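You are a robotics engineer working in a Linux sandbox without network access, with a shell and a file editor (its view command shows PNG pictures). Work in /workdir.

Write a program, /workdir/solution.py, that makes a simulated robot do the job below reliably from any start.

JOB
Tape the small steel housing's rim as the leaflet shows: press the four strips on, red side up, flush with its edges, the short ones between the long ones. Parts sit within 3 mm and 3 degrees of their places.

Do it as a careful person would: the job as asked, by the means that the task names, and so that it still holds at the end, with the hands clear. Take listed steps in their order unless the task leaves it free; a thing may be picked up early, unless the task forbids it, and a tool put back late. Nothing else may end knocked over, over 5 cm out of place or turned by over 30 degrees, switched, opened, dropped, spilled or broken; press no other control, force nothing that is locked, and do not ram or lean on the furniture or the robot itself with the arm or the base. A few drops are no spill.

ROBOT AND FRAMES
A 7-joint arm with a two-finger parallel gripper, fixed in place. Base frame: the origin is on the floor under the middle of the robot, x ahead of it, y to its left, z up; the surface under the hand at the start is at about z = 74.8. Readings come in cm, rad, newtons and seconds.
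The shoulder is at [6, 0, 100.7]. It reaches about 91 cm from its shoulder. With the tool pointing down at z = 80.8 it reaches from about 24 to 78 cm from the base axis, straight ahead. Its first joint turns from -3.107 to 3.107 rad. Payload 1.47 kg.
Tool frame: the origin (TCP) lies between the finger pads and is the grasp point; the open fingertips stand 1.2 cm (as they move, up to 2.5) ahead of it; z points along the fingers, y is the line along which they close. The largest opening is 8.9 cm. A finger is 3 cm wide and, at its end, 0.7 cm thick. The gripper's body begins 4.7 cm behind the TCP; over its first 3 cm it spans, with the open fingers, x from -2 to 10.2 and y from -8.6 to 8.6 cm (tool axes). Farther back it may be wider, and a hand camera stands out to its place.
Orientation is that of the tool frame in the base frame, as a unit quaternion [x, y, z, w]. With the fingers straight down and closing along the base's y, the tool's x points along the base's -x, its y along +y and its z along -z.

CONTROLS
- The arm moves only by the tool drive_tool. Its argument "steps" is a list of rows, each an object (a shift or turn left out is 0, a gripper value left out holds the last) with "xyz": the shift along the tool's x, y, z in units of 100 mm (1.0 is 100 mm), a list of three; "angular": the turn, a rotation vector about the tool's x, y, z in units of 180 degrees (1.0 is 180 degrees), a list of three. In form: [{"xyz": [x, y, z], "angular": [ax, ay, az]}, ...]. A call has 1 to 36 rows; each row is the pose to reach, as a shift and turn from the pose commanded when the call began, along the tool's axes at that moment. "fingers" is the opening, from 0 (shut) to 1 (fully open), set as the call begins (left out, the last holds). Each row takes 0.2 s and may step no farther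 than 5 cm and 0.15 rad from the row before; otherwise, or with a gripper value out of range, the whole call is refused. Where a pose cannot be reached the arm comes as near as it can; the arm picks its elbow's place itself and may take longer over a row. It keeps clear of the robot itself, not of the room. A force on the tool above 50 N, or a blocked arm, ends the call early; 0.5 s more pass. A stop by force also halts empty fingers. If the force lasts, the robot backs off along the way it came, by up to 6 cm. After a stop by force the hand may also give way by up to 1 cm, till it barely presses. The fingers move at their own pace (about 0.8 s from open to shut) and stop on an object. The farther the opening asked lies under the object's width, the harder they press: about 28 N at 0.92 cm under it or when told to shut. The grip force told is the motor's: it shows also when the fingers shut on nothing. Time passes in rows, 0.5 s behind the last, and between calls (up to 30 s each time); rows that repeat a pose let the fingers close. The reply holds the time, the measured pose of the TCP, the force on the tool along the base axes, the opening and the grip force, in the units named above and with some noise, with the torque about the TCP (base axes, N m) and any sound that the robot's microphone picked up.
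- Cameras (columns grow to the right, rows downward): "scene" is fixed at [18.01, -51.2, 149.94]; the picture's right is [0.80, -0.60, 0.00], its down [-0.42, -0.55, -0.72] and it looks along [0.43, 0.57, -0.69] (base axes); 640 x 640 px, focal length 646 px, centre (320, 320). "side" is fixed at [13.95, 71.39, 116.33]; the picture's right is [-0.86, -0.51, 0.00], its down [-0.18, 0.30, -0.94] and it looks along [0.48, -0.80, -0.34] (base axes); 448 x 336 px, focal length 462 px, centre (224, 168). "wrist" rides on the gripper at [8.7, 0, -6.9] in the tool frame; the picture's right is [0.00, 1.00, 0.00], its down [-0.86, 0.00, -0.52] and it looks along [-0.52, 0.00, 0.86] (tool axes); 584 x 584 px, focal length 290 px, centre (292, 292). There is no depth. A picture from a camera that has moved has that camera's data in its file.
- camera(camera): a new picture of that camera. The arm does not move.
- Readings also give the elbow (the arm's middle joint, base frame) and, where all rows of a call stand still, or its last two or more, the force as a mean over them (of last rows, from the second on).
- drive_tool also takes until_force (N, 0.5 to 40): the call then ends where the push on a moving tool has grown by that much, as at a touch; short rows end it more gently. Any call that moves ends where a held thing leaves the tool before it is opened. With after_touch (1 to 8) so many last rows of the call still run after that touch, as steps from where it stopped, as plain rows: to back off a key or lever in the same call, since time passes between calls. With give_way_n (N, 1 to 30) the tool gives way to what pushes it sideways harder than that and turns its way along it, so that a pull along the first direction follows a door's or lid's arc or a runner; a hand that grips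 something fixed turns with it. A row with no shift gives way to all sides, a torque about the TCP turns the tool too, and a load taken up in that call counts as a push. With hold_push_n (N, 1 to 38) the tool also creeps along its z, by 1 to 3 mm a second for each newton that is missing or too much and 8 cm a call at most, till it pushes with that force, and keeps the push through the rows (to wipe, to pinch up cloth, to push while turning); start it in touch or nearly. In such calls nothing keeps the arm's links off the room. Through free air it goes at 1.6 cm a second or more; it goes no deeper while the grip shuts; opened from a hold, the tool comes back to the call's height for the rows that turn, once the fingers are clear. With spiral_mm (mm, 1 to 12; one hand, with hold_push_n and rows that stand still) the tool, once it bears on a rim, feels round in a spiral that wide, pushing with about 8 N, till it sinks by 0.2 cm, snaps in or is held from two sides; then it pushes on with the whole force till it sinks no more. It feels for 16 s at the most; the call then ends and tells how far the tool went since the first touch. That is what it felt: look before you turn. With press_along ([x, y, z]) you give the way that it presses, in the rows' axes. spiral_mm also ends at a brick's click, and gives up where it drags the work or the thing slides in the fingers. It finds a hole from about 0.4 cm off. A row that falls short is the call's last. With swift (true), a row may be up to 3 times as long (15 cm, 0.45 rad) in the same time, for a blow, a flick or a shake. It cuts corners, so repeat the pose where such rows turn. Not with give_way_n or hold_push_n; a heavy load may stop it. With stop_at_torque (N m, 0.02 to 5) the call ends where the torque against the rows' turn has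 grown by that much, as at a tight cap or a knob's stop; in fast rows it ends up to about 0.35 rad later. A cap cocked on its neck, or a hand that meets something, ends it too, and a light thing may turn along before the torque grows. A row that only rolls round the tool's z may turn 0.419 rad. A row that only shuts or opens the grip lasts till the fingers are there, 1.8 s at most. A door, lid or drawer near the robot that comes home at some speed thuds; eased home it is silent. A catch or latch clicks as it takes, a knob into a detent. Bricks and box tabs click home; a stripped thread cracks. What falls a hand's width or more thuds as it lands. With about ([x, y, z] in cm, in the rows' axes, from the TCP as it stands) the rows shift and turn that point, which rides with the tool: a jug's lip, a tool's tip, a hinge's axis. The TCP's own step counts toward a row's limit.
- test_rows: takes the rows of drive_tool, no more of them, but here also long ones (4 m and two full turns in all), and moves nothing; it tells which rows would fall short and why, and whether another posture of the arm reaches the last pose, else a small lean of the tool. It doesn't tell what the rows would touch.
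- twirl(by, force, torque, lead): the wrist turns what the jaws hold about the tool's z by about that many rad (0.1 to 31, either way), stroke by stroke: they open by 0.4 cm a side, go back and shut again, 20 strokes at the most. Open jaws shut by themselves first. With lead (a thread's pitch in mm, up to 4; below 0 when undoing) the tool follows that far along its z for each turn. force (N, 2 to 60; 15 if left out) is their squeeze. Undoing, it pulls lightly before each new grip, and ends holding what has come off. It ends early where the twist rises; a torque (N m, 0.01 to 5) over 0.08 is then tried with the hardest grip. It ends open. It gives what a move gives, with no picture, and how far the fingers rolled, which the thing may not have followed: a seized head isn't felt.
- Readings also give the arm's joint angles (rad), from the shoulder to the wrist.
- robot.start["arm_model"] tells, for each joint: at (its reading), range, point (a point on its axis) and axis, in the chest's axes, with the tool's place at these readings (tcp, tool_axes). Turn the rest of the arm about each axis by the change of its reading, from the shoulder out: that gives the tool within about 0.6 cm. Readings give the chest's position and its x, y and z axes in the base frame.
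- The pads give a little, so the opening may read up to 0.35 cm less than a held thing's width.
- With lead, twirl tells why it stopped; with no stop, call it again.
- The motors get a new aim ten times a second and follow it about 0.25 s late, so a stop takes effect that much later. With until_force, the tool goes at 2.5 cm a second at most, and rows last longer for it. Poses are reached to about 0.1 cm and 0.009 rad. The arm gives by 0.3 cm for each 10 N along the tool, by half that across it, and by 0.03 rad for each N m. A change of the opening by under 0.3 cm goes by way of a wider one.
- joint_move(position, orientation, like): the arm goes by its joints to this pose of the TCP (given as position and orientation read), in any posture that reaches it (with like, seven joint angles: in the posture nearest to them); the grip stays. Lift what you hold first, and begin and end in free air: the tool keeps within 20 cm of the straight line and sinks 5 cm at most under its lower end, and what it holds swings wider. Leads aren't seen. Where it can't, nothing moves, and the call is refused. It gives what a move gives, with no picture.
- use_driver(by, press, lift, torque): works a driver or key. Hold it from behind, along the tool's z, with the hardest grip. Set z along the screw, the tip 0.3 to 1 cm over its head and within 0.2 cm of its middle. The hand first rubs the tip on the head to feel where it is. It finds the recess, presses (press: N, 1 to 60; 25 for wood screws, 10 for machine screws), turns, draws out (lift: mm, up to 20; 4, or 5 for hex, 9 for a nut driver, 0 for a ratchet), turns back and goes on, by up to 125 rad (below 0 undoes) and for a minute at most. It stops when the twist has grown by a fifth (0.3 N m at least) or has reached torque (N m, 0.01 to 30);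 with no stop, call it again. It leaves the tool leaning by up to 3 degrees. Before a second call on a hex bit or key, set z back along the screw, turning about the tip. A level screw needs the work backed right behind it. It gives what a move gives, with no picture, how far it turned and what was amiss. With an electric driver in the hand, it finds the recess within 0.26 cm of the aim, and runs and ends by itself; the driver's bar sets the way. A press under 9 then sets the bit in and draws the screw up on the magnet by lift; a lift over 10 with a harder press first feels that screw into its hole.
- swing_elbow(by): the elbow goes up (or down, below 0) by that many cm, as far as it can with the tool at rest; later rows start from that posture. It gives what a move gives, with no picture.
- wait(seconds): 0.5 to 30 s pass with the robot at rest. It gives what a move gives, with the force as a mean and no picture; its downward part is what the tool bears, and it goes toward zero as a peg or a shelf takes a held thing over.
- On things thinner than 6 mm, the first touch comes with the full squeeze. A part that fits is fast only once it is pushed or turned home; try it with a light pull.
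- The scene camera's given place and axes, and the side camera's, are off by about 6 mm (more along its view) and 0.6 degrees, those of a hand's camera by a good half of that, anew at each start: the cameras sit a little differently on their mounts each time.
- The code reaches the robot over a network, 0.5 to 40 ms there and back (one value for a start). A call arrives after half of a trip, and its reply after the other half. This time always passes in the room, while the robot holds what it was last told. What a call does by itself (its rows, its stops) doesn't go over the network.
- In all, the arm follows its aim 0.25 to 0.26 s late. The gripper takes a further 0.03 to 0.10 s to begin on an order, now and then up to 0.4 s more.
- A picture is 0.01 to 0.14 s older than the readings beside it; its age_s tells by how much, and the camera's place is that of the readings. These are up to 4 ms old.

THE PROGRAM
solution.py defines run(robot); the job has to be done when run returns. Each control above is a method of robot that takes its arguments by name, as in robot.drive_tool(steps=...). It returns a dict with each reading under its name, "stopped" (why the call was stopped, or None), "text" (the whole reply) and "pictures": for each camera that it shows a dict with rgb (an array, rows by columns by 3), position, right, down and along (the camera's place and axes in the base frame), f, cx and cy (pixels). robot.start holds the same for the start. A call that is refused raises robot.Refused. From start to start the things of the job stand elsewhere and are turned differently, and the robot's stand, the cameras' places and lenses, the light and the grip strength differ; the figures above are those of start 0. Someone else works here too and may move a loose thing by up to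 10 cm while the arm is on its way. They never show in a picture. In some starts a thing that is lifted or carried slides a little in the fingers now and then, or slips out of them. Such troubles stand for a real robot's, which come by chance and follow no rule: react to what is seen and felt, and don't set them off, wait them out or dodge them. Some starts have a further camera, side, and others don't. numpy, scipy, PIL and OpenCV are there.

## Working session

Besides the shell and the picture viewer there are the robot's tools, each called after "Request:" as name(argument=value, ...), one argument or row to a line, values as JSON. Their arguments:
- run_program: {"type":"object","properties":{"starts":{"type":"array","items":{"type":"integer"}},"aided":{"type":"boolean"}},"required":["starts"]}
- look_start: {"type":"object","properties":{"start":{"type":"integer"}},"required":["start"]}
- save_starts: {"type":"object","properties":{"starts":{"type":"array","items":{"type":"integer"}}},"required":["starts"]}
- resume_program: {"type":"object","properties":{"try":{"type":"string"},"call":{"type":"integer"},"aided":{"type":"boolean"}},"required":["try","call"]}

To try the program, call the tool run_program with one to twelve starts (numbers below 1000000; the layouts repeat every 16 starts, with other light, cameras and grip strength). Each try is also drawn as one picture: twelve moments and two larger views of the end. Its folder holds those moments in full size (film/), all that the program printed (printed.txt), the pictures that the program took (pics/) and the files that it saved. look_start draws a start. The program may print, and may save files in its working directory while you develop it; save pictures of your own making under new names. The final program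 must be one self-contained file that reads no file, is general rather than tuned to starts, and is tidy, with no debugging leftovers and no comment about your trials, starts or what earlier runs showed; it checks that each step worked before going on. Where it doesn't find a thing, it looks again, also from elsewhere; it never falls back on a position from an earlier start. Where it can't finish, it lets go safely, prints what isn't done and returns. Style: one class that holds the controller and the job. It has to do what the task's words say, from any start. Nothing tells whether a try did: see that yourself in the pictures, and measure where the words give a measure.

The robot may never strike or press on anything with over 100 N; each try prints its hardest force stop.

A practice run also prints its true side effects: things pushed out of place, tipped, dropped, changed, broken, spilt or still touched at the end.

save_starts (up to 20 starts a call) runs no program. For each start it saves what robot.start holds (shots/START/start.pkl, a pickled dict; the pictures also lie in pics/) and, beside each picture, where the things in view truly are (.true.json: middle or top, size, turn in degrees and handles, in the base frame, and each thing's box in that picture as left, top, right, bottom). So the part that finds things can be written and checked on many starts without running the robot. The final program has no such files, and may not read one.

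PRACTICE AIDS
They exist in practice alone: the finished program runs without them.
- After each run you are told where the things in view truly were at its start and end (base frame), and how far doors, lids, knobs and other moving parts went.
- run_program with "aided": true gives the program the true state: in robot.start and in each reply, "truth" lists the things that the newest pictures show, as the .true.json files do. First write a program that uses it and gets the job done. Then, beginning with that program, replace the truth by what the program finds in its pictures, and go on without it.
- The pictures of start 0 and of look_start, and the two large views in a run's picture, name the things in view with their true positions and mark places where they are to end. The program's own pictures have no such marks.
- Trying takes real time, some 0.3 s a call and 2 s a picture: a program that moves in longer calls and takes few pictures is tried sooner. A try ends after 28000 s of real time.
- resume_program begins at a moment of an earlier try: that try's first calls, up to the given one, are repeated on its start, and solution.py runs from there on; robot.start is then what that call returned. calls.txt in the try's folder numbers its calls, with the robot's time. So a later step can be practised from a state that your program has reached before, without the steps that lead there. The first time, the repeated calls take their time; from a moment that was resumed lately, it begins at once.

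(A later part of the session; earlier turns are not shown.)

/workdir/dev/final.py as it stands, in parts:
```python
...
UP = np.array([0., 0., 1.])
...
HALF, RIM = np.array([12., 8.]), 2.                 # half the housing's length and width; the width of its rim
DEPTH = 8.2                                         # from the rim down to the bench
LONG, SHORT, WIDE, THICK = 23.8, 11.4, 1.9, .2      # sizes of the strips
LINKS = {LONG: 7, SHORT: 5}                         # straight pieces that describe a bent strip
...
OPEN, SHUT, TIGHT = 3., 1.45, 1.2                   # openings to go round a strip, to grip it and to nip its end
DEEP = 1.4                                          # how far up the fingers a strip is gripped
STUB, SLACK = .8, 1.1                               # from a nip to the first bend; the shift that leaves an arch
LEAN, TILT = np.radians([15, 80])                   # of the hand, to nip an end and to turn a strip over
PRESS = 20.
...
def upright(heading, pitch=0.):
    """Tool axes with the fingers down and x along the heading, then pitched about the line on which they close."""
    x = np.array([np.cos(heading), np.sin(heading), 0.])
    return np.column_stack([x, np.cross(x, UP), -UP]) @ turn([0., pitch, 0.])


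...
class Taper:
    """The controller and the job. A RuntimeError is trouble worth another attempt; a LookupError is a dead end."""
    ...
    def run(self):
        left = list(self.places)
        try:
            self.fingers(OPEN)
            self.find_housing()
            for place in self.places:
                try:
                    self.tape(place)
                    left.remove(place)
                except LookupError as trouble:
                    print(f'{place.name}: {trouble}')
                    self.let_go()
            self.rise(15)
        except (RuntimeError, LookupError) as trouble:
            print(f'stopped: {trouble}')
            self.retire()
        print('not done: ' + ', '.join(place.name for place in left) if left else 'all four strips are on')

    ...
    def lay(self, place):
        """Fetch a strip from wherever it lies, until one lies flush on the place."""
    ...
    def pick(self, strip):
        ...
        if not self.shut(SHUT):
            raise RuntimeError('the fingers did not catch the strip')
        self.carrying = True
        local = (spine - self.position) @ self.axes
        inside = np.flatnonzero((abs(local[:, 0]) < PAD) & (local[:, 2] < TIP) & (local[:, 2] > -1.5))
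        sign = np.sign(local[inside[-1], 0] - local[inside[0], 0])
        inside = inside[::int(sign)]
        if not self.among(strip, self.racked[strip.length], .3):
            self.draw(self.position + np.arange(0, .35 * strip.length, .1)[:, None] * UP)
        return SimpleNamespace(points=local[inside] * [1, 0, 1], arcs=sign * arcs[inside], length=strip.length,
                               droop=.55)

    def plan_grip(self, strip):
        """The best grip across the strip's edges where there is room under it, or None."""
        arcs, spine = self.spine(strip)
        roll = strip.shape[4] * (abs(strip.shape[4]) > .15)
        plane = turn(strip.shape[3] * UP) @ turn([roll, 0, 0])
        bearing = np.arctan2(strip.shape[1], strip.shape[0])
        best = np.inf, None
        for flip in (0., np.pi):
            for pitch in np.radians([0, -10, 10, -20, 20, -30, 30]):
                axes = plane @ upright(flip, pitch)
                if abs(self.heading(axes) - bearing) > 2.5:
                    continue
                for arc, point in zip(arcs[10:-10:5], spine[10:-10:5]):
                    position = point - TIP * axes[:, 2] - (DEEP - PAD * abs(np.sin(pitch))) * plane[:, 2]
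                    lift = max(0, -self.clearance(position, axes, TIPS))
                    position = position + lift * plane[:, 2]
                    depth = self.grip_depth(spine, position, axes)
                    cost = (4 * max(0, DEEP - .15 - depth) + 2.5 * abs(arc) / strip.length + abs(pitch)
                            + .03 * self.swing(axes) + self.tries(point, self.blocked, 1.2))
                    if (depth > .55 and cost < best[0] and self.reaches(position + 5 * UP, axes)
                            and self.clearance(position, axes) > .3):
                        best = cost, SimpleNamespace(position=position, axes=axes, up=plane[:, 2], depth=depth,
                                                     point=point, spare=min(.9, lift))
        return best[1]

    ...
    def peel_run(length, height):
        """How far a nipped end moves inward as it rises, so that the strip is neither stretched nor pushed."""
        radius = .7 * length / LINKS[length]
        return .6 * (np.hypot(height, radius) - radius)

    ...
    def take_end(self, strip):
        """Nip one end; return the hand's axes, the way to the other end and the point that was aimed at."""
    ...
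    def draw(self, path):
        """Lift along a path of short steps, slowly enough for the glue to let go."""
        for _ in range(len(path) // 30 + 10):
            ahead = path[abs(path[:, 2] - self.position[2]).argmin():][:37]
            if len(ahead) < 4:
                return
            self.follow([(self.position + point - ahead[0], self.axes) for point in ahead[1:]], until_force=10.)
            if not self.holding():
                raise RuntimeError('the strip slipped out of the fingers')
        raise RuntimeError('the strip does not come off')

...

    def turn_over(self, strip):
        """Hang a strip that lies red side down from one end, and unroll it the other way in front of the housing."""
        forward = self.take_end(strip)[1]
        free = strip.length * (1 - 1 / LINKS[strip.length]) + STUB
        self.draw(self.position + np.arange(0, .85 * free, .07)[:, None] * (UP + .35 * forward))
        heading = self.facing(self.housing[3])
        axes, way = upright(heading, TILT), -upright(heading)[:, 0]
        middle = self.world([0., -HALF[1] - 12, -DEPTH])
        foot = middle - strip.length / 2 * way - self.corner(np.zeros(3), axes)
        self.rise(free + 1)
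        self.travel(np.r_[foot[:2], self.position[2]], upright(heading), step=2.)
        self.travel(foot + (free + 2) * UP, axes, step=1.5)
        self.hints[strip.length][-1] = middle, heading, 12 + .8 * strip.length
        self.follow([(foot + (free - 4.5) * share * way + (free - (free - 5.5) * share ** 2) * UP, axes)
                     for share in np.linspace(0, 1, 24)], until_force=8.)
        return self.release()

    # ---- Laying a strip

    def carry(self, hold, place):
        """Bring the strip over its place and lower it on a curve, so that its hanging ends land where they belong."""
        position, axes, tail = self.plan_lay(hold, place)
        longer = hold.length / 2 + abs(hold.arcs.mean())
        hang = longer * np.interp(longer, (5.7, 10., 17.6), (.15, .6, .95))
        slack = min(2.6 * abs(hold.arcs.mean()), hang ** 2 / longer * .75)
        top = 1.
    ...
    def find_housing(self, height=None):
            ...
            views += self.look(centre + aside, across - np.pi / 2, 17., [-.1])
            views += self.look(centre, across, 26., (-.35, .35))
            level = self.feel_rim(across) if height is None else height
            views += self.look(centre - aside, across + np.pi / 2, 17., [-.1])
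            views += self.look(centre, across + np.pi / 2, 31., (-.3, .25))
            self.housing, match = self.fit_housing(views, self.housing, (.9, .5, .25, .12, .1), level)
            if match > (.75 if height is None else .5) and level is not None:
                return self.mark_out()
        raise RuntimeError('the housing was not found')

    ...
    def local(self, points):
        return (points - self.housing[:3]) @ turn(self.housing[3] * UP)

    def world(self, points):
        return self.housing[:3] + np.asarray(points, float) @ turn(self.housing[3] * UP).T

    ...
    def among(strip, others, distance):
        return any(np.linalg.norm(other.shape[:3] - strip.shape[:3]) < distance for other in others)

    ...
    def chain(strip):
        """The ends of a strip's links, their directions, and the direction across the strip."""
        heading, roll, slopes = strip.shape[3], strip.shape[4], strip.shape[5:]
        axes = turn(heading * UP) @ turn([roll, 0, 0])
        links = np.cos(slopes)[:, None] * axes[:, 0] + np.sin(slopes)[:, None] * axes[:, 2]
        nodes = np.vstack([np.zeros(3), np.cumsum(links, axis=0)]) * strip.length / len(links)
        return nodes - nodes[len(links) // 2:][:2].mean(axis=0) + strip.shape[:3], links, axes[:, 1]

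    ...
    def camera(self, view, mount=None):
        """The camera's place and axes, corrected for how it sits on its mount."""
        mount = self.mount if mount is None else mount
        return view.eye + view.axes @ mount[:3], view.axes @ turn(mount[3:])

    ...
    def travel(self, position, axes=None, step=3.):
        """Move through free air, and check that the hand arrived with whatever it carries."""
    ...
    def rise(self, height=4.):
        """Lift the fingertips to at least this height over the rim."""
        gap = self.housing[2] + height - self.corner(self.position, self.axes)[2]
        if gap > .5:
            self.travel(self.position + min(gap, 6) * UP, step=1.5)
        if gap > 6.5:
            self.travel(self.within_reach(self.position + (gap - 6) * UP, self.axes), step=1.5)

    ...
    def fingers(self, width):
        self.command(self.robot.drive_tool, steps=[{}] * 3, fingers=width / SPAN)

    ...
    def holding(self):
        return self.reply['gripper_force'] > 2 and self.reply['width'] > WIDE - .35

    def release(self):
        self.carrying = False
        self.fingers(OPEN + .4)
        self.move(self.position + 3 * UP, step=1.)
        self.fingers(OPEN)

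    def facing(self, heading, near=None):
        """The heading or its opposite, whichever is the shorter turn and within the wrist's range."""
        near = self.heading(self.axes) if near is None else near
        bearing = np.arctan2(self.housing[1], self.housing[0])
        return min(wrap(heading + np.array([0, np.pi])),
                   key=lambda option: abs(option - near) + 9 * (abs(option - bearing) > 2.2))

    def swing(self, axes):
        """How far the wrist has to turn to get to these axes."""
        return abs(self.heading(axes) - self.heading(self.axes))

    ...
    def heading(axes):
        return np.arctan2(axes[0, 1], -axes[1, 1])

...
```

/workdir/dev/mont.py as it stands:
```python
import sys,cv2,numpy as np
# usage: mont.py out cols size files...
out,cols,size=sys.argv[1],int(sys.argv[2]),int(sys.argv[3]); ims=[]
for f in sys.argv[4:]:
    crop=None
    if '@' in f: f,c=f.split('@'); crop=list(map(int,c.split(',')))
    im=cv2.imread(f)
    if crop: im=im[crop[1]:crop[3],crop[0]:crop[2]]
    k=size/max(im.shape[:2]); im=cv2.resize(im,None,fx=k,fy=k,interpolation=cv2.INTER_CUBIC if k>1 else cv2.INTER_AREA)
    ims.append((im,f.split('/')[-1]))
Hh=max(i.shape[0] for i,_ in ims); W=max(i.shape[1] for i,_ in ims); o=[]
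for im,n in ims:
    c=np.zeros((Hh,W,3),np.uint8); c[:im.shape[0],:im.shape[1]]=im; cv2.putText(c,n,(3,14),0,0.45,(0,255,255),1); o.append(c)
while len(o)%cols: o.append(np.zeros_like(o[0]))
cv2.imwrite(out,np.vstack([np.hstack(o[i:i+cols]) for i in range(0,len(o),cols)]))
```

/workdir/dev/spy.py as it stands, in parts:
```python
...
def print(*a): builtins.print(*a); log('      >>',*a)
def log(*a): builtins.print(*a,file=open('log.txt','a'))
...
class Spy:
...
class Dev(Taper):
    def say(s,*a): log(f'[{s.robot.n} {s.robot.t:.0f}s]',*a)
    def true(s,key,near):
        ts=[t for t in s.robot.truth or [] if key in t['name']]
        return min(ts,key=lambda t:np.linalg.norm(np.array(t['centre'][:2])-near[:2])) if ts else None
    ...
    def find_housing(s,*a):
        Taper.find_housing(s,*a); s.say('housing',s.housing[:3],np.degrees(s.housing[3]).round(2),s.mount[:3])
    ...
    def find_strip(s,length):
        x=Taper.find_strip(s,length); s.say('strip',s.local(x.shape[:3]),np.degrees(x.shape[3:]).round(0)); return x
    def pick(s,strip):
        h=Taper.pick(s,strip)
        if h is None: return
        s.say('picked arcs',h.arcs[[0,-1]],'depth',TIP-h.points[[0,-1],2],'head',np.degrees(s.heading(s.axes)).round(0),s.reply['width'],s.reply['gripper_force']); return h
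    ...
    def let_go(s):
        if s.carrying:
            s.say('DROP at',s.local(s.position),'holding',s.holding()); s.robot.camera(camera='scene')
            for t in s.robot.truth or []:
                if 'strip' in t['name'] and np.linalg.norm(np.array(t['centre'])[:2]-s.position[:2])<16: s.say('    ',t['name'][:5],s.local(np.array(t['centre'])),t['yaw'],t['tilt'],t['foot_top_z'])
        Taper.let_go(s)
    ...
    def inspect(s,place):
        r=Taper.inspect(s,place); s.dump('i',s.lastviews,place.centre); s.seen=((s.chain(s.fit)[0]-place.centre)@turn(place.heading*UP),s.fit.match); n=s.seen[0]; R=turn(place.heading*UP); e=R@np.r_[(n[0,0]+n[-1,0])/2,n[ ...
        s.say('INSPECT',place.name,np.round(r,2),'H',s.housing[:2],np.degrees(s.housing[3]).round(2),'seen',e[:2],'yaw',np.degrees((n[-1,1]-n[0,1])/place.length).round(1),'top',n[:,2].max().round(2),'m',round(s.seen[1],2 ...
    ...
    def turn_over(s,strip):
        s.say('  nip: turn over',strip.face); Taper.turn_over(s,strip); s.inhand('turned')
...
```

```bash
cd /workdir; python - <<'EOF'
import re,glob,numpy as np,collections
rows=[]
for f in sorted(glob.glob('runs/0[5-8]*/log.txt')):
    L=open(f).read().split('\n')
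    for i,l in enumerate(L):
        m=re.search(r'settled (\d+) \[(.*?)\] \[(.*?)\]',l)
        if m:
            nx=[x for x in L[i:i+4] if 'INSPECT' in x]
            if nx:
                k=re.search(r'INSPECT (\w+ \w+) strip \[ *(\S+)',nx[0])
                rows.append((int(m[1]),np.array(m[2].split(),float),np.array(m[3].split(),float),k[1],float(k[2]),f[5:17]))
for n in range(9):
    R=[r for r in rows if r[0]==n]
    if R: print(n,len(R),np.abs([r[1] for r in R]).mean(0).round(2),np.abs([r[2] for r in R]).mean(0).round(2),'median off',np.median([r[4] for r in R]),'bad',sum(r[4]>.27 for r in R),collections.Counter(r[3] for r in R).most_common())
for r in rows:
    if r[0]==8: print(r[1:])
EOF
```

```text
0 17 [0.03 0.03 0.04] [0.12 0.15 0.11] median off 0.12 bad 0 [('near long', 7), ('right short', 6), ('far long', 2), ('left short', 2)]
1 28 [0.03 0.03 0.03] [0.12 0.17 0.09] median off 0.1 bad 0 [('left short', 10), ('near long', 8), ('far long', 6), ('right short', 4)]
2 16 [0.04 0.03 0.04] [0.16 0.15 0.09] median off 0.09 bad 0 [('right short', 6), ('left short', 5), ('far long', 4), ('near long', 1)]
3 5 [0.03 0.02 0.05] [0.13 0.13 0.07] median off 0.08 bad 0 [('far long', 2), ('near long', 2), ('right short', 1)]
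4 7 [0.03 0.04 0.04] [0.07 0.1  0.06] median off 0.12 bad 0 [('far long', 4), ('near long', 2), ('left short', 1)]
5 2 [0.02 0.03 0.05] [0.14 0.28 0.12] median off 0.15 bad 0 [('far long', 1), ('left short', 1)]
6 5 [0.04 0.03 0.06] [0.24 0.18 0.07] median off 0.13 bad 1 [('near long', 3), ('far long', 2)]
7 1 [0.04 0.02 0.02] [0.23 0.23 0.13] median off 0.05 bad 0 [('right short', 1)]
8 8 [0.04 0.08 0.03] [0.19 0.09 0.26] median off 0.09 bad 1 [('left short', 4), ('right short', 2), ('near long', 1), ('far long', 1)]
(array([ 0.01,  0.03, -0.  ]), array([-0.11,  0.23, -0.26]), 'left short', 0.1, '050_start11/')
(array([-0.08,  0.  , -0.01]), array([-0.34,  0.11, -0.22]), 'left short', 0.06, '050_start7/l')
(array([0.03, 0.  , 0.01]), array([0.42, 0.07, 0.25]), 'right short', 0.03, '050_start9/l')
(array([-0.01, -0.06,  0.06]), array([ 0.32, -0.  ,  0.08]), 'near long', 0.12, '063_start13/')
(array([-0.08,  0.08,  0.03]), array([0.  , 0.  , 0.23]), 'left short', 0.14, '063_start6/l')
(array([0.06, 0.  , 0.05]), array([ 0.11,  0.11, -0.28]), 'right short', 0.08, '081_start100')
(array([-0.03,  0.36, -0.  ]), array([0.08, 0.08, 0.45]), 'far long', 0.51, '081_start101')
(array([-0.03,  0.09, -0.06]), array([-0.11,  0.11,  0.28]), 'left short', 0.07, '081_start115')
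```

```bash
cd /workdir; python - <<'EOF'
import re,glob,numpy as np,collections
for f in sorted(glob.glob('runs/0[4-8]*/log.txt')):
    if '081_start101' in f: continue
    L=open(f).read().split('\n')
    for i,l in enumerate(L):
        m=re.search(r'picked arcs \[(.*?)\] depth \[(.*?)\]',l)
        if m:
            a=np.array(m[1].split(),float).mean()
            if abs(a)>3.6:
                nx=[x for x in L[i+1:i+8] if 'INSPECT' in x or '>>' in x][:1]
                print(f[5:17],a.round(1),m[2],' '.join(nx[0].split()[2:9]) if nx else '')
EOF
cat dev/x5.py | head -60; cat dev/x6.py | head -60
```

```text
045_start9/l 4.5 0.27 0.12 INSPECT left short strip 0.25 seen [-0.06
045_start9/l 4.4 0.27 0.12 INSPECT left short strip 0.03 seen [
046_start2/l -4.4 0.12 0.27 INSPECT right short strip 0.45 seen [-0.16
046_start2/l 4.2 0.27 0.12 INSPECT right short strip 0.23 seen [
048_start2/l -4.2 0.12 0.27 INSPECT left short strip [0.48 1.03] H
054_start7/l 4.2 0.27 0.12 INSPECT left short strip [ 0.1 -0.06]
056_start7/l 4.3 0.27 0.12 INSPECT left short strip [0.12 0.02] H
057_start7/l -4.1 0.12 0.27 INSPECT left short strip [0.15 0.12] H
063_start10/ -3.8 0.73 0.21 INSPECT far long strip [0.08 0.06] H
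063_start10/ 4.2 0.27 0.12 INSPECT left short strip [ 0.09 -0.
063_start10/ 4.2 0.27 0.12 INSPECT right short strip [ 0.12 -0.04]
063_start13/ 4.1 0.29 0.83 INSPECT near long strip [0.12 0.07] H
063_start13/ 4.4 0.27 0.12 INSPECT right short strip [ 0.12 -0.11]
063_start6/l 4.4 0.27 0.12 INSPECT right short strip [0.1 0.02] H
064_start12/ 4.2 0.27 0.12 
064_start2/l 4.2 0.27 0.12 
064_start6/l 4.2 0.27 0.12 
064_start8/l 4.3 0.27 0.12 

def run(robot):
    h=Dev(Spy(robot)); h.fingers(OPEN); h.find_housing(); h.mark_out()
    rng=np.random.default_rng(int(abs(h.mount[0])*1e5))
    for L,u in ((LONG,-22),(SHORT,14)):
        try:
            h.pick(h.find_strip(L)); h.rise(9)
            hd=h.heading(h.axes); h.travel(h.world([u,-19,12]),upright(hd))
            roll=rng.uniform(1.3,1.5)
            A=min((upright(hd)@turn([s*roll,0,0]) for s in (-1,1)),key=lambda A:A[0,2])
            h.travel(h.world([u,-19,6]),A); h.travel(h.world([u,-19,2.5]),A)
            h.carrying=False; h.fingers(4.)
            h.follow([(h.position-A[:,2]*k*4.5,A) for k in (1,1,1)])
            h.travel(h.position+12*UP); h.travel(h.position,upright(hd)); h.fingers(OPEN)
            h.carrying=True; h.let_go()
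        except RuntimeError as e:
            h.say('setup',e); h.let_go()
    for place in h.places:
        try: h.tape(place)
        except LookupError as trouble:
            print(f'not done: the {place.name}, because {trouble}'); h.let_go()
    h.look(h.housing[:3],0,26,[0.])
    for p in h.taped: h.say('END',p.name,h.rel(p))

def run(robot):
    h=Dev(Spy(robot)); h.fingers(OPEN); h.find_housing(); h.mark_out()
    rng=np.random.default_rng(int(abs(h.mount[0])*1e5))
    for L,u in ((LONG,-32),(SHORT,30),(LONG,-6),(SHORT,14)):
        try:
            h.pick(h.find_strip(L)); h.hints[L].pop(); h.rise(12)
            hd=h.heading(h.axes); A=upright(hd)@turn([rng.uniform(-.7,.7),0,0])
            h.travel(h.world([u,-13,15]),A)
            h.carrying=False
            h.follow([(h.world([u,-13-k*rng.uniform(.8,1.2),15]),A) for k in range(1,7)],fingers=.4)
            h.travel(h.position,upright(hd)); h.fingers(OPEN)
            h.robot.camera(camera='scene')
            edge=[t for t in h.robot.truth if 'strip' in t['name'] and 60<t['tilt']<120]
            h.say('tilts',[t['tilt'] for t in h.robot.truth if 'strip' in t['name']])
            if edge:
                t=edge[0]; L=LONG if 'long' in t['name'] else SHORT
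                h.say('nip EDGE',t['name'],h.local(np.array(t['centre'])),t['yaw'])
                h.hints[L].append((np.array(t['centre'])+rng.uniform(-4,4,3)*[1,1,0],hd,34.))
                for _ in range(2):
                    s=h.find_strip(L); 
                    if s.face[2]<.4: h.pick(s); break
                    h.hints[L][-1]=(np.array(t['centre']),np.radians(t['yaw']),20.)
                return
        except RuntimeError as e:
            h.say('setup',e); h.let_go()
```

```bash
cd /workdir; python - <<'EOF'
p='dev/final.py'; s=open(p).read()
s=s.replace('''                                                     point=point, spare=min(.9, lift))''','''                                                     point=point, spare=min(.9, lift) * (self.local(point)[2] < -1))''')
s=s.replace('''            self.follow([(self.position + point - ahead[0], self.axes) for point in ahead[1:]], until_force=10.)
            if not self.holding():
                raise RuntimeError('the strip slipped out of the fingers')
''','''            self.follow([(self.position + point - ahead[0], self.axes) for point in ahead[1:]], until_force=5.)
            if not self.holding():
                raise RuntimeError('the strip slipped out of the fingers')
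            if self.reply['force'][2] < -4:
                break
''')
s=s.replace('''"""Lift along a path of short steps, slowly enough for the glue to let go."""''','''"""Lift along a path of short steps, slowly enough for the glue to let go, and never lift the housing."""''')
s=s.replace("raise RuntimeError('the housing was not found')","raise LookupError('the housing was not found')")
s=s.replace('''                    print(f'{place.name}: {trouble}')
                    self.let_go()
''','''                    print(f'{place.name}: {trouble}')
                    self.let_go()
                    self.find_housing(self.housing[2])
''')
open(p,'w').write(s)
EOF
cat > dev/x13.py <<'EOF'

LIMIT=1500
class W(Dev):
    def peel(s,strip):
        axes, forward, corner = s.take_end(strip); L=strip.length
        nip=s.corner(s.position,s.axes)
        heights = np.arange(0, (.85 if L==LONG else .37)*L, .06)[:, None]
        s.draw(s.position + heights * UP + s.peel_run(L, heights) * forward)
        along, runs = upright(s.heading(axes))[:, 0], np.array([-.3, .3])
        arc = (nip - corner - (L / 2 - L / LINKS[L] + STUB) * forward) @ along
        points = s.corner(np.zeros(3), axes) + THICK * UP + runs[:, None] * along
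        s.robot.camera(camera='scene')
        return SimpleNamespace(points=points @ axes, arcs=arc + runs, length=L, droop=0.)
    def follow(s,poses,**k):
        if getattr(s,'film',0) and len(poses)>24 and not k and abs(poses[0][0][2]-poses[-1][0][2])>10:
            n=len(poses)//3+1
            for i in range(0,len(poses),n):
                r=Dev.follow(s,poses[i:i+n]); s.robot.camera(camera='scene')
            return r
        return Dev.follow(s,poses,**k)
def run(robot):
    h=W(Spy(robot)); h.fingers(OPEN); h.find_housing(); place=h.places[0]
    h.lay(place); h.hints[LONG]=[(place.centre,place.heading,31.)]
    for k in range(7):
        try:
            strip=h.find_strip(LONG); h.film=k<2
            if h.among(strip,h.racked[LONG],3): break
            h.floor=.05-DEPTH
            hold=h.peel(strip) if strip.face[2]>.4 and np.ptp(h.chain(strip)[0][:,2])<.8 else h.pick(strip)
            if hold is None: continue
            h.say('RESULT arcs',hold.arcs)
            h.carry(hold,place); h.hints[LONG][-1]=place.centre,place.heading,31.
            h.inspect(place)
        except RuntimeError as e:
            h.say('RESULT ERR',e); h.let_go()
EOF
cat dev/final.py dev/spy.py dev/x13.py > solution.py
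```

```text
(no output)
```

Request:
run_program(
  starts=[102,107],
  aided=true,
)

```text
start 102: the program ran to its end; ended at 227 s after 107 calls; force stops 0; side effects: none; picture: runs/082_start102/film.png
truly, at the start (base frame, cm): long foam tape strip middle [58.9, 20.1, 77.7], turned -90.0 degrees; long foam tape strip middle [64.9, 18.5, 77.7], turned -90.0 degrees; short foam tape strip middle [58.8, -32.5, 78.1], turned -91.0 degrees; short foam tape strip middle [64.8, -32.9, 78.1], turned -88.0 degrees; small steel housing middle [57.3, -9.7, 78.7], turned -90.0 degrees
truly, at the end (base frame, cm): long foam tape strip middle [50.3, -10.5, 82.3], turned 91.0 degrees; long foam tape strip middle [64.9, 18.5, 77.7], turned -90.0 degrees; short foam tape strip middle [58.8, -32.5, 78.1], turned -91.0 degrees; short foam tape strip middle [64.8, -32.9, 78.1], turned -88.0 degrees; taping leaflet middle [84.1, 0.9, 87.3], turned -84.0 degrees; small steel housing middle [57.3, -9.7, 78.7], turned -90.0 degrees

start 107: the program ran to its end; ended at 228 s after 108 calls; force stops 0; side effects: none; picture: runs/082_start107/film.png
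truly, at the start (base frame, cm): long foam tape strip middle [58.9, 30.1, 77.7], turned -90.0 degrees; long foam tape strip middle [64.9, 28.5, 77.7], turned -90.0 degrees; short foam tape strip middle [58.8, -22.5, 78.1], turned -91.0 degrees; short foam tape strip middle [64.8, -22.9, 78.1], turned -88.0 degrees; small steel housing middle [57.3, 0.3, 78.7], turned -90.0 degrees
truly, at the end (base frame, cm): long foam tape strip middle [40.1, -7.9, 77.9], turned -168.0 degrees; long foam tape strip middle [64.9, 28.5, 77.7], turned -90.0 degrees; short foam tape strip middle [58.8, -22.5, 78.1], turned -91.0 degrees; short foam tape strip middle [64.8, -22.9, 78.1], turned -88.0 degrees; taping leaflet middle [84.3, -0.8, 87.3], turned -97.0 degrees; small steel housing middle [57.3, 0.3, 78.7], turned -90.0 degrees
```

```bash
cd /workdir; for r in 102 107; do grep -vE "settled|hand low" runs/082_start$r/log.txt | cut -c1-170 | tail -12; done; cd runs/082_start102/pics; ls *scene.png | tr '\n' ' '; A=$(ls *scene.png | tail -n +2 | head -4 | sed "s#^#$PWD/#"); cd ../../082_start107/pics; B=$(ls *scene.png | tail -n +2 | head -4| sed "s#^#$PWD/#"); python /workdir/dev/mont.py /tmp/m.png 4 420 $(for f in $A $B; do echo $f@100,100,540,540; done)
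```

```text
[34 54s] find at [-27.   2.  -4.] [(23.8, 1.0, 1.0), (23.8, 1.0, 1.0)]
[34 54s] strip [-29.84   1.61  -7.03] [ 90.  -0. -31. -37. -18.   7.  32.  34.  26.]
[39 67s] picked arcs [0.5 3.7] depth [0.39 1.6 ] head 90.0 1.87 11.1
[56 95s] INSPECT near long strip [0.08 0.11] H [57.3  -9.68] -89.92 seen [0.01 0.04] yaw -0.3 top 0.31 m 1.0 true (array([-0.  ,  0.01]), -90.0, [82.2, 82.5], [57.3, -9.7
[62 100s] find at [ 0. -7.  0.] [(23.8, 1.0, 1.0)]
[62 100s] strip [ 0.01 -6.98  0.2 ] [90.  1.  0. -1. -2.  1. -1. -1.  1.]
[66 112s]   nip True 1.87 [ 9.28 -7.01  0.  ] [0.3, -0.5, 0.4]
[77 184s] RESULT arcs [-9.56 -8.96]
[95 205s] INSPECT near long strip [inf inf] H [57.29 -9.72] -89.92 seen [-0.  0.] yaw -1.4 top 0.21 m 0.0 true (array([-0.  , -0.79]), 91.0, [82.2, 82.4], [57.3, -9.7])
[101 209s] find at [-0.03 -6.98  0.  ] []
[107 227s] find at [-27.   2.  -4.] [(23.8, 1.0, 1.0)]
[107 227s] strip [-28.12   7.67  -7.07] [ 90.  -0. -26. -35. -33.  -7.  18.  38.  30.]
[60 100s] find at [ 0. -7.  0.] [(23.8, 1.0, 1.0)]
[60 100s] strip [-0.09 -7.01  0.2 ] [90.  1.  1. -1. -1.  0. -0. -0.  0.]
[64 110s]   nip True 1.87 [-9.56 -6.95  0.11] [0.2, 0.6, -0.8]
[75 183s] RESULT arcs [9.17 9.77]
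[79 186s] RESULT ERR a move was refused (row 1 steps farther than a row can; nothing moved)
[79 186s] DROP at [ 4.22 -7.06 24.56] holding False
[80 186s]      long  [  8.18 -16.81  -3.9 ] -168.0 180 [74.0, 82.6]
[89 196s] find at [-0.09 -7.01  0.23] [(23.8, 0.8, 0.55)]
[95 207s] find at [17.4  15.82 -5.05] [(11.4, 1.0, 1.0), (11.4, 1.0, 0.74)]
[101 214s] find at [22.7   1.46 -3.96] [(11.4, 1.0, 1.0), (11.4, 1.0, 1.0)]
[107 228s] find at [-27.   2.  -4.] [(23.8, 1.0, 1.0)]
[107 228s] strip [-28.19   7.73  -7.05] [ 91.   0. -26. -34. -33.  -7.  18.  38.  30.]
000_scene.png 100_scene.png 104_scene.png 106_scene.png 108_scene.png 
```

View /tmp/m.png

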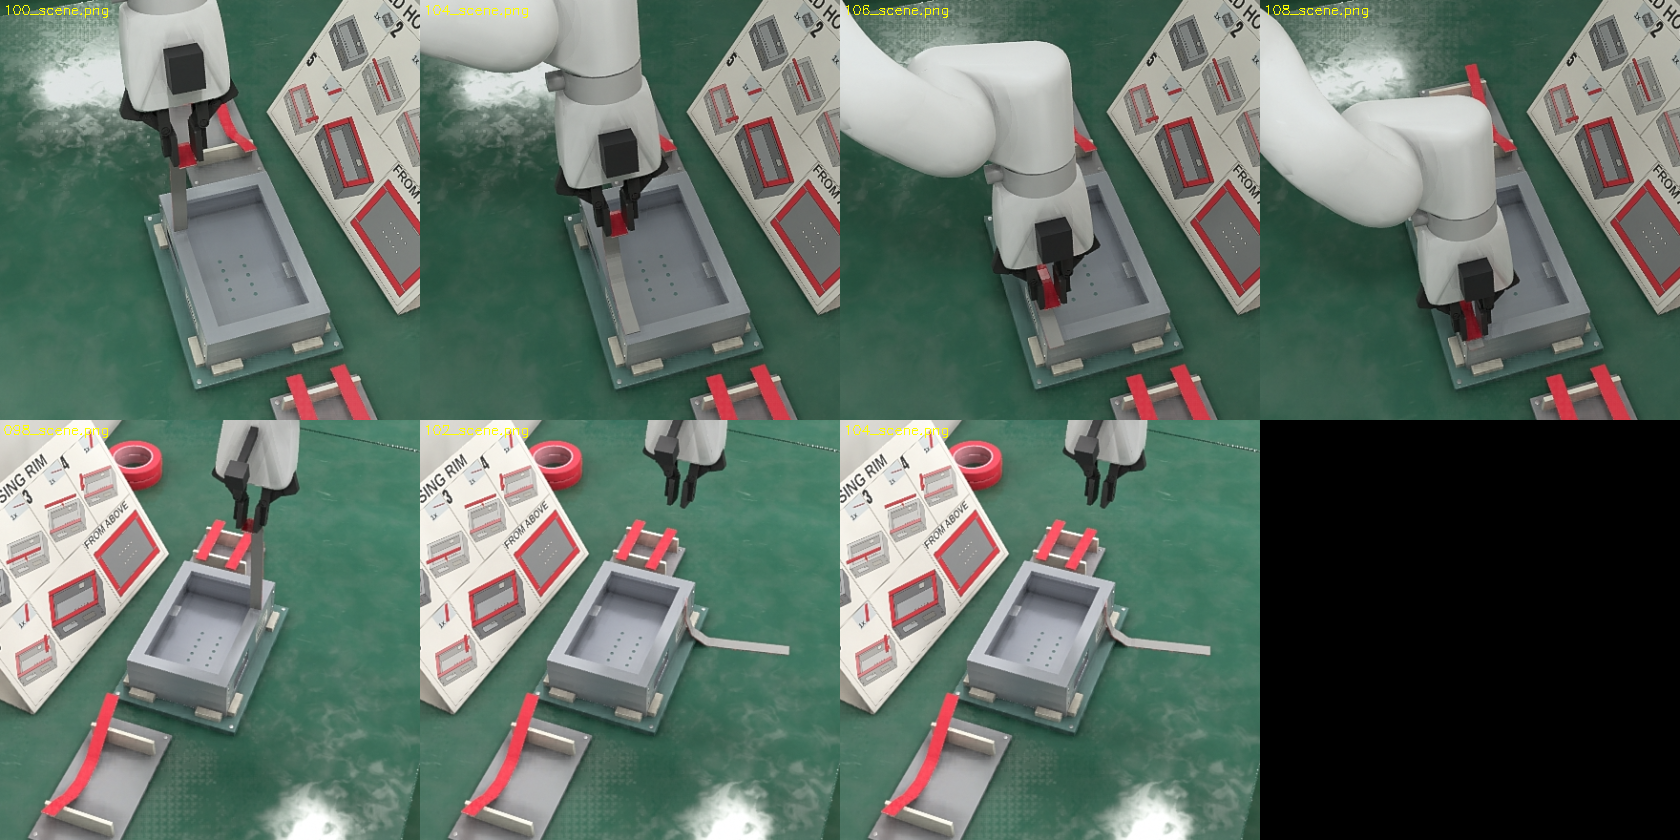

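```bash
cd /workdir; cat > dev/x14.py <<'EOF'

class W(Dev):
    def tries(s,point,others,distance):
        n=Taper.tries(point,others,distance)
        if distance==1.2:
            arcs,spine=s.spine(s.cur); a=arcs[np.linalg.norm(spine-point,axis=1).argmin()]
            n+=20*(abs(a-s.want)>.3 and abs(a+s.want)>.3)
        return n
def run(robot):
    h=W(Spy(robot)); h.fingers(OPEN); h.find_housing()
    k=int(h.housing[0]>60)+2*int(h.housing[1]>-5)
    for place,h.want in zip(h.places,[(5,6.5),(5.5,7),(6,5),(6.5,5.7)][k]):
        try:
            h.cur=h.find_strip(LONG); hold=h.pick(h.cur); h.carry(hold,place); h.inspect(place); h.taped.append(place); h.hints[LONG].pop()
        except (RuntimeError,AttributeError) as e:
            h.say('RESULT ERR',e); h.let_go()
EOF
cat dev/final.py dev/spy.py dev/x14.py > solution.py
```

```text
(no output)
```

Request:
run_program(
  starts=[102,106,107,110],
  aided=true,
)

```text
start 102: the program ran to its end; ended at 154 s after 87 calls; force stops 0; side effects: none; picture: runs/083_start102/film.png
truly, at the start (base frame, cm): long foam tape strip middle [58.9, 20.1, 77.7], turned -90.0 degrees; long foam tape strip middle [64.9, 18.5, 77.7], turned -90.0 degrees; short foam tape strip middle [58.8, -32.5, 78.1], turned -91.0 degrees; short foam tape strip middle [64.8, -32.9, 78.1], turned -88.0 degrees; small steel housing middle [57.3, -9.7, 78.7], turned -90.0 degrees
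truly, at the end (base frame, cm): long foam tape strip middle [50.3, -9.6, 82.3], turned -90.0 degrees; long foam tape strip middle [64.3, -9.7, 82.4], turned -90.0 degrees; short foam tape strip middle [58.8, -32.5, 78.1], turned -91.0 degrees; short foam tape strip middle [64.8, -32.9, 78.1], turned -88.0 degrees; taping leaflet middle [84.1, 0.9, 87.3], turned -84.0 degrees; small steel housing middle [57.3, -9.7, 78.7], turned -90.0 degrees

start 106: the program ran to its end; ended at 151 s after 86 calls; force stops 0; side effects: none; picture: runs/083_start106/film.png
truly, at the start (base frame, cm): long foam tape strip middle [63.9, 30.1, 77.7], turned -90.0 degrees; long foam tape strip middle [69.9, 28.5, 77.7], turned -90.0 degrees; short foam tape strip middle [63.8, -22.5, 78.1], turned -91.0 degrees; short foam tape strip middle [69.8, -22.9, 78.1], turned -88.0 degrees; small steel housing middle [62.3, 0.3, 78.7], turned -90.0 degrees
truly, at the end (base frame, cm): long foam tape strip middle [55.3, 0.3, 82.4], turned -90.0 degrees; long foam tape strip middle [69.3, 0.3, 82.3], turned -90.0 degrees; short foam tape strip middle [63.8, -22.5, 78.1], turned -91.0 degrees; short foam tape strip middle [69.8, -22.9, 78.1], turned -88.0 degrees; taping leaflet middle [89.2, 2.5, 87.3], turned -103.0 degrees; small steel housing middle [62.3, 0.2, 78.7], turned -90.0 degrees

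start 107: the program ran to its end; ended at 138 s after 78 calls; force stops 0; side effects: none; picture: runs/083_start107/film.png
truly, at the start (base frame, cm): long foam tape strip middle [58.9, 30.1, 77.7], turned -90.0 degrees; long foam tape strip middle [64.9, 28.5, 77.7], turned -90.0 degrees; short foam tape strip middle [58.8, -22.5, 78.1], turned -91.0 degrees; short foam tape strip middle [64.8, -22.9, 78.1], turned -88.0 degrees; small steel housing middle [57.3, 0.3, 78.7], turned -90.0 degrees
truly, at the end (base frame, cm): long foam tape strip middle [50.3, 0.4, 82.3], turned -90.0 degrees; long foam tape strip middle [64.4, 0.3, 82.3], turned -90.0 degrees; short foam tape strip middle [58.8, -22.5, 78.1], turned -91.0 degrees; short foam tape strip middle [64.8, -22.9, 78.1], turned -88.0 degrees; small steel housing middle [57.4, 0.3, 78.7], turned -90.0 degrees; taping leaflet middle [84.3, -0.8, 87.3], turned -97.0 degrees

start 110: the program ran to its end; ended at 152 s after 89 calls; force stops 0; side effects: none; picture: runs/083_start110/film.png
truly, at the start (base frame, cm): long foam tape strip middle [63.9, 30.1, 77.7], turned -90.0 degrees; long foam tape strip middle [69.9, 28.5, 77.7], turned -90.0 degrees; short foam tape strip middle [63.8, -22.5, 78.1], turned -91.0 degrees; short foam tape strip middle [69.8, -22.9, 78.1], turned -88.0 degrees; small steel housing middle [62.3, 0.3, 78.7], turned -90.0 degrees
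truly, at the end (base frame, cm): long foam tape strip middle [55.2, 0.5, 82.3], turned -90.0 degrees; long foam tape strip middle [69.3, 0.3, 82.3], turned -90.0 degrees; short foam tape strip middle [63.8, -22.5, 78.1], turned -91.0 degrees; short foam tape strip middle [69.8, -22.9, 78.1], turned -88.0 degrees; taping leaflet middle [84.8, -6.9, 87.3], turned -89.0 degrees; small steel housing middle [62.3, 0.3, 78.7], turned -90.0 degrees
```

```bash
cd /workdir; for r in runs/083*; do grep -E "picked|INSPECT|ERR|hand low" $r/log.txt | cut -c1-170; done
```

```text
[39 69s] picked arcs [-6.8 -3.4] depth [2.29 0.72] head 90.0 1.89 11.6
[47 87s]   hand low rel [-0.02  5.11  1.87] -90.0 2 [-0.23  3.87] 1.89 10.8
[55 96s] INSPECT near long strip [0.14 0.11] H [57.3  -9.66] -90.04 seen [-0.04  0.08] yaw 0.3 top 0.31 m 1.0 true (array([-0.  ,  0.09]), -90.0, [82.2, 82.5], [57.3, -9.
[71 126s] picked arcs [4.9 8.5] depth [0.4  2.52] head 90.0 1.88 12.3
[79 145s]   hand low rel [-0.02 -6.76  1.73] -90.0 2 [-0.37  3.73] 1.88 12.3
[87 154s] INSPECT far long strip [0.22 0.09] H [57.39 -9.67] -89.9 seen [-0.09 -0.08] yaw -0.5 top 0.29 m 1.0 true (array([ 0.  , -0.01]), -90.0, [82.2, 82.6], [57.3, -9.
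[37 67s] picked arcs [-8.2 -4.6] depth [2.37 0.38] head 90.0 1.88 16.6
[45 86s]   hand low rel [0.   6.67 1.78] -90.0 0 [-0.32  3.88] 1.88 16.8
[53 94s] INSPECT near long strip [0.1  0.16] H [62.28  0.34] -89.98 seen [-0.03  0.08] yaw 0.1 top 0.36 m 1.0 true (array([-0. ,  0.1]), -90.0, [82.2, 82.5], [62.3, 0.3])
[70 124s] picked arcs [3.9 7. ] depth [0.71 1.74] head 91.0 1.89 16.3
[78 142s]   hand low rel [-0.01 -5.62  1.76] -90.0 10 [-0.24  3.76] 1.89 16.8
[86 151s] INSPECT far long strip [0.15 0.11] H [62.29  0.24] -89.91 seen [0.01 0.1 ] yaw -0.5 top 0.31 m 1.0 true (array([0.  , 0.09]), -90.0, [82.2, 82.5], [62.3, 0.2])
[37 68s] picked arcs [-7.8 -4.3] depth [2.55 0.67] head 90.0 1.88 14.0
[45 86s]   hand low rel [0.02 6.3  2.14] -90.0 0 [-0.26  4.64] 1.88 13.6
[53 95s] INSPECT near long strip [0.1  0.03] H [57.35  0.37] -89.9 seen [-0.07  0.07] yaw 0.0 top 0.23 m 1.0 true (array([-0.  ,  0.11]), -90.0, [82.2, 82.4], [57.3, 0.3]
[63 115s] picked arcs [-6.7 -3.2] depth [2.29 0.35] head 91.0 1.88 13.5
[70 129s]   hand low rel [0.01 5.2  1.91] -90.0 1 [-0.39  4.21] 1.88 13.9
[78 138s] INSPECT far long strip [0.07 0.04] H [57.36  0.32] -89.84 seen [ 0.04 -0.04] yaw 0.1 top 0.24 m 1.0 true (array([ 0.  , -0.02]), -90.0, [82.2, 82.4], [57.4, 0.3
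[37 66s] picked arcs [-8.4 -4.8] depth [2.45 0.36] head 89.0 1.86 12.3
[45 85s]   hand low rel [-0.06  6.71  1.66] -90.0 0 [-0.34  3.66] 1.86 11.9
[53 93s] INSPECT near long strip [0.18 0.1 ] H [62.33  0.32] -90.13 seen [-0.09  0.09] yaw 0.3 top 0.3 m 1.0 true (array([-0.1 ,  0.18]), -90.0, [82.2, 82.5], [62.3, 0.3]
[70 123s] picked arcs [4.  7.2] depth [0.46 1.62] head 91.0 1.9 9.5
[81 144s]   hand low rel [-0.03 -5.65  1.68] -90.0 2 [-0.22  3.48] 1.9 10.5
[89 152s] INSPECT far long strip [0.06 0.05] H [62.34  0.34] -90.11 seen [-0.01  0.05] yaw -0.1 top 0.25 m 1.0 true (array([0.  , 0.01]), -90.0, [82.2, 82.4], [62.3, 0.3]
```

```bash
cd /workdir; python - <<'EOF'
p='dev/final.py'; s=open(p).read()
old=s[s.index("    def turn_over(self, strip):"):s.index("    # ---- Laying a strip")]
new='''    def turn_over(self, strip):
        """Hang a strip that lies red side down from one end, and unroll it the other way."""
        forward = self.take_end(strip)[1]
        free = strip.length * (1 - 1 / LINKS[strip.length]) + STUB
        self.draw(self.position + np.arange(0, .85 * free, .07)[:, None] * (UP + .35 * forward))
        return self.unroll(strip.length, free, TILT, -1)

    def unroll(self, length, free, pitch, sign):
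        """Lay a hanging strip out in front of the housing, drawing it along so that its end cannot fold under."""
        heading = self.facing(self.housing[3])
        axes, way = upright(heading, pitch), sign * upright(heading)[:, 0]
        middle = self.world([0., -HALF[1] - 12, -DEPTH])
        foot = middle - length / 2 * way - self.corner(np.zeros(3), axes)
        self.rise(free + 1)
        self.travel(np.r_[foot[:2], self.position[2]], upright(heading), step=2.)
        self.travel(foot + (free + 2) * UP, axes, step=1.5)
        self.hints[length][-1] = middle, heading, 12 + .8 * length
        self.follow([(foot + (free - 4.5) * share * way + (free - (free - 5.5) * share ** 2) * UP, axes)
                     for share in np.linspace(0, 1, 24)], until_force=8.)
        return self.release()

'''
s=s.replace(old,new)
s=s.replace('''            self.draw(self.position + np.arange(0, .35 * strip.length, .1)[:, None] * UP)
        return SimpleNamespace(points=local[inside] * [1, 0, 1], arcs=sign * arcs[inside], length=strip.length,
                               droop=.55)
''','''            self.draw(self.position + np.arange(0, .35 * strip.length, .1)[:, None] * UP)
        offset = sign * arcs[inside].mean()
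        if abs(offset) > OFFSET:
            return self.unroll(strip.length, strip.length / 2 + abs(offset) - 2.5, 0., np.sign(offset))
        return SimpleNamespace(points=local[inside] * [1, 0, 1], arcs=sign * arcs[inside], length=strip.length,
                               droop=.55)
''')
s=s.replace('''DEEP = 1.4                                          # how far up the fingers a strip is gripped
''','''DEEP = 1.4                                          # how far up the fingers a strip is gripped
OFFSET = 7.                                         # a strip gripped farther from its middle hangs too steeply to lay
''')
s=s.replace('''                    cost = (4 * max(0, DEEP - .15 - depth) + 2.5 * abs(arc) / strip.length + abs(pitch)
                            + .03 * self.swing(axes) + self.tries(point, self.blocked, 1.2))''','''                    cost = (4 * max(0, DEEP - .15 - depth) + 2.5 * abs(arc) / strip.length + abs(pitch)
                            + 3 * (abs(arc) > OFFSET - .3) + .03 * self.swing(axes)
                            + self.tries(point, self.blocked, 1.2))''')
open(p,'w').write(s)
EOF
cat > dev/x14.py <<'EOF'

class W(Dev):
    def tries(s,point,others,distance):
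        n=Taper.tries(point,others,distance)
        if distance==1.2 and s.want:
            arcs,spine=s.spine(s.cur); a=arcs[np.linalg.norm(spine-point,axis=1).argmin()]
            n+=20*(abs(a-s.want)>.3)
        return n
    def unroll(s,*a):
        s.say('RESULT unroll',a); r=Taper.unroll(s,*a); s.robot.camera(camera='scene'); t=s.true('long',s.position); s.say('RESULT',s.local(np.array(t['centre'])),t['yaw'],t['tilt'],t['foot_top_z']); s.want=0
    def pick(s,strip):
        s.cur=strip; return Dev.pick(s,strip)
def run(robot):
    h=W(Spy(robot)); h.fingers(OPEN); h.find_housing()
    k=int(h.housing[0]>60)+2*int(h.housing[1]>-5)
    for place,h.want in zip(h.places,[(10.5,-7.6),(-9.5,10),(-10.5,9.5),(7.6,-10)][k]):
        h.lay(place); h.taped.append(place)
EOF
cat dev/final.py dev/spy.py dev/x14.py > solution.py
```

```text
(no output)
```

Request:
run_program(
  starts=[102,106,107,111],
  aided=true,
)

```text
start 102: the program ran to its end; ended at 757 s after 337 calls; force stops 0; side effects: none; picture: runs/084_start102/film.png
truly, at the start (base frame, cm): long foam tape strip middle [58.9, 20.1, 77.7], turned -90.0 degrees; long foam tape strip middle [64.9, 18.5, 77.7], turned -90.0 degrees; short foam tape strip middle [58.8, -32.5, 78.1], turned -91.0 degrees; short foam tape strip middle [64.8, -32.9, 78.1], turned -88.0 degrees; small steel housing middle [57.3, -9.7, 78.7], turned -90.0 degrees
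truly, at the end (base frame, cm): long foam tape strip middle [50.3, -9.6, 82.6], turned -90.0 degrees; long foam tape strip middle [64.2, -9.8, 82.4], turned -90.0 degrees; short foam tape strip middle [58.8, -32.5, 78.1], turned -91.0 degrees; short foam tape strip middle [64.8, -32.9, 78.1], turned -88.0 degrees; taping leaflet middle [84.1, 0.9, 87.3], turned -84.0 degrees; small steel housing middle [57.3, -9.7, 78.7], turned -90.0 degrees

start 106: the program ran to its end; ended at 857 s after 388 calls; force stops 0; side effects: none; picture: runs/084_start106/film.png
truly, at the start (base frame, cm): long foam tape strip middle [63.9, 30.1, 77.7], turned -90.0 degrees; long foam tape strip middle [69.9, 28.5, 77.7], turned -90.0 degrees; short foam tape strip middle [63.8, -22.5, 78.1], turned -91.0 degrees; short foam tape strip middle [69.8, -22.9, 78.1], turned -88.0 degrees; small steel housing middle [62.3, 0.3, 78.7], turned -90.0 degrees
truly, at the end (base frame, cm): long foam tape strip middle [55.3, 0.4, 82.3], turned -90.0 degrees; long foam tape strip middle [69.2, 0.4, 82.3], turned -90.0 degrees; short foam tape strip middle [63.8, -22.5, 78.1], turned -91.0 degrees; short foam tape strip middle [69.8, -22.9, 78.1], turned -88.0 degrees; taping leaflet middle [89.2, 2.5, 87.3], turned -103.0 degrees; small steel housing middle [62.2, 0.3, 78.7], turned -90.0 degrees

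start 107: the program crashed; ended at 566 s after 272 calls; force stops 0; side effects: none; picture: runs/084_start107/film.png
truly, at the start (base frame, cm): long foam tape strip middle [58.9, 30.1, 77.7], turned -90.0 degrees; long foam tape strip middle [64.9, 28.5, 77.7], turned -90.0 degrees; short foam tape strip middle [58.8, -22.5, 78.1], turned -91.0 degrees; short foam tape strip middle [64.8, -22.9, 78.1], turned -88.0 degrees; small steel housing middle [57.3, 0.3, 78.7], turned -90.0 degrees
truly, at the end (base frame, cm): long foam tape strip middle [50.3, 0.4, 82.9], turned -90.0 degrees; long foam tape strip middle [65.0, 29.3, 76.6], turned -90.0 degrees; short foam tape strip middle [58.8, -22.5, 78.1], turned -91.0 degrees; short foam tape strip middle [64.8, -22.9, 78.1], turned -88.0 degrees
Traceback (most recent call last):
  File "solution.py", line 1274, in run
    h.lay(place); h.taped.append(place)
    ~~~~~^^^^^^^
  File "solution.py", line 124, in lay
    hold = self.pick(self.find_strip(place.length))
                     ~~~~~~~~~~~~~~~^^^^^^^^^^^^^^
  File "solution.py", line 1210, in find_strip
    x=Taper.find_strip(s,length); s.say('strip',s.local(x.shape[:3]),np.degrees(x.shape[3:]).round(0)); return x
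  File "solution.py", line 655, in find_strip
    raise LookupError('it is nowhere to be seen')
LookupError: it is nowhere to be seen

start 111: the program crashed; ended at 674 s after 311 calls; force stops 0; side effects: none; picture: runs/084_start111/film.png
truly, at the start (base frame, cm): long foam tape strip middle [58.9, 30.1, 77.7], turned -90.0 degrees; long foam tape strip middle [64.9, 28.5, 77.7], turned -90.0 degrees; short foam tape strip middle [58.8, -22.5, 78.1], turned -91.0 degrees; short foam tape strip middle [64.8, -22.9, 78.1], turned -89.0 degrees
truly, at the end (base frame, cm): long foam tape strip middle [50.3, 0.3, 82.7], turned -90.0 degrees; long foam tape strip middle [65.0, 29.3, 78.0], turned -90.0 degrees; short foam tape strip middle [58.8, -22.5, 78.1], turned -91.0 degrees; short foam tape strip middle [64.8, -22.9, 78.1], turned -89.0 degrees
Traceback (most recent call last):
  File "solution.py", line 1274, in run
    h.lay(place); h.taped.append(place)
    ~~~~~^^^^^^^
  File "solution.py", line 124, in lay
    hold = self.pick(self.find_strip(place.length))
                     ~~~~~~~~~~~~~~~^^^^^^^^^^^^^^
  File "solution.py", line 1210, in find_strip
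    x=Taper.find_strip(s,length); s.say('strip',s.local(x.shape[:3]),np.degrees(x.shape[3:]).round(0)); return x
  File "solution.py", line 655, in find_strip
    raise LookupError('it is nowhere to be seen')
LookupError: it is nowhere to be seen
```

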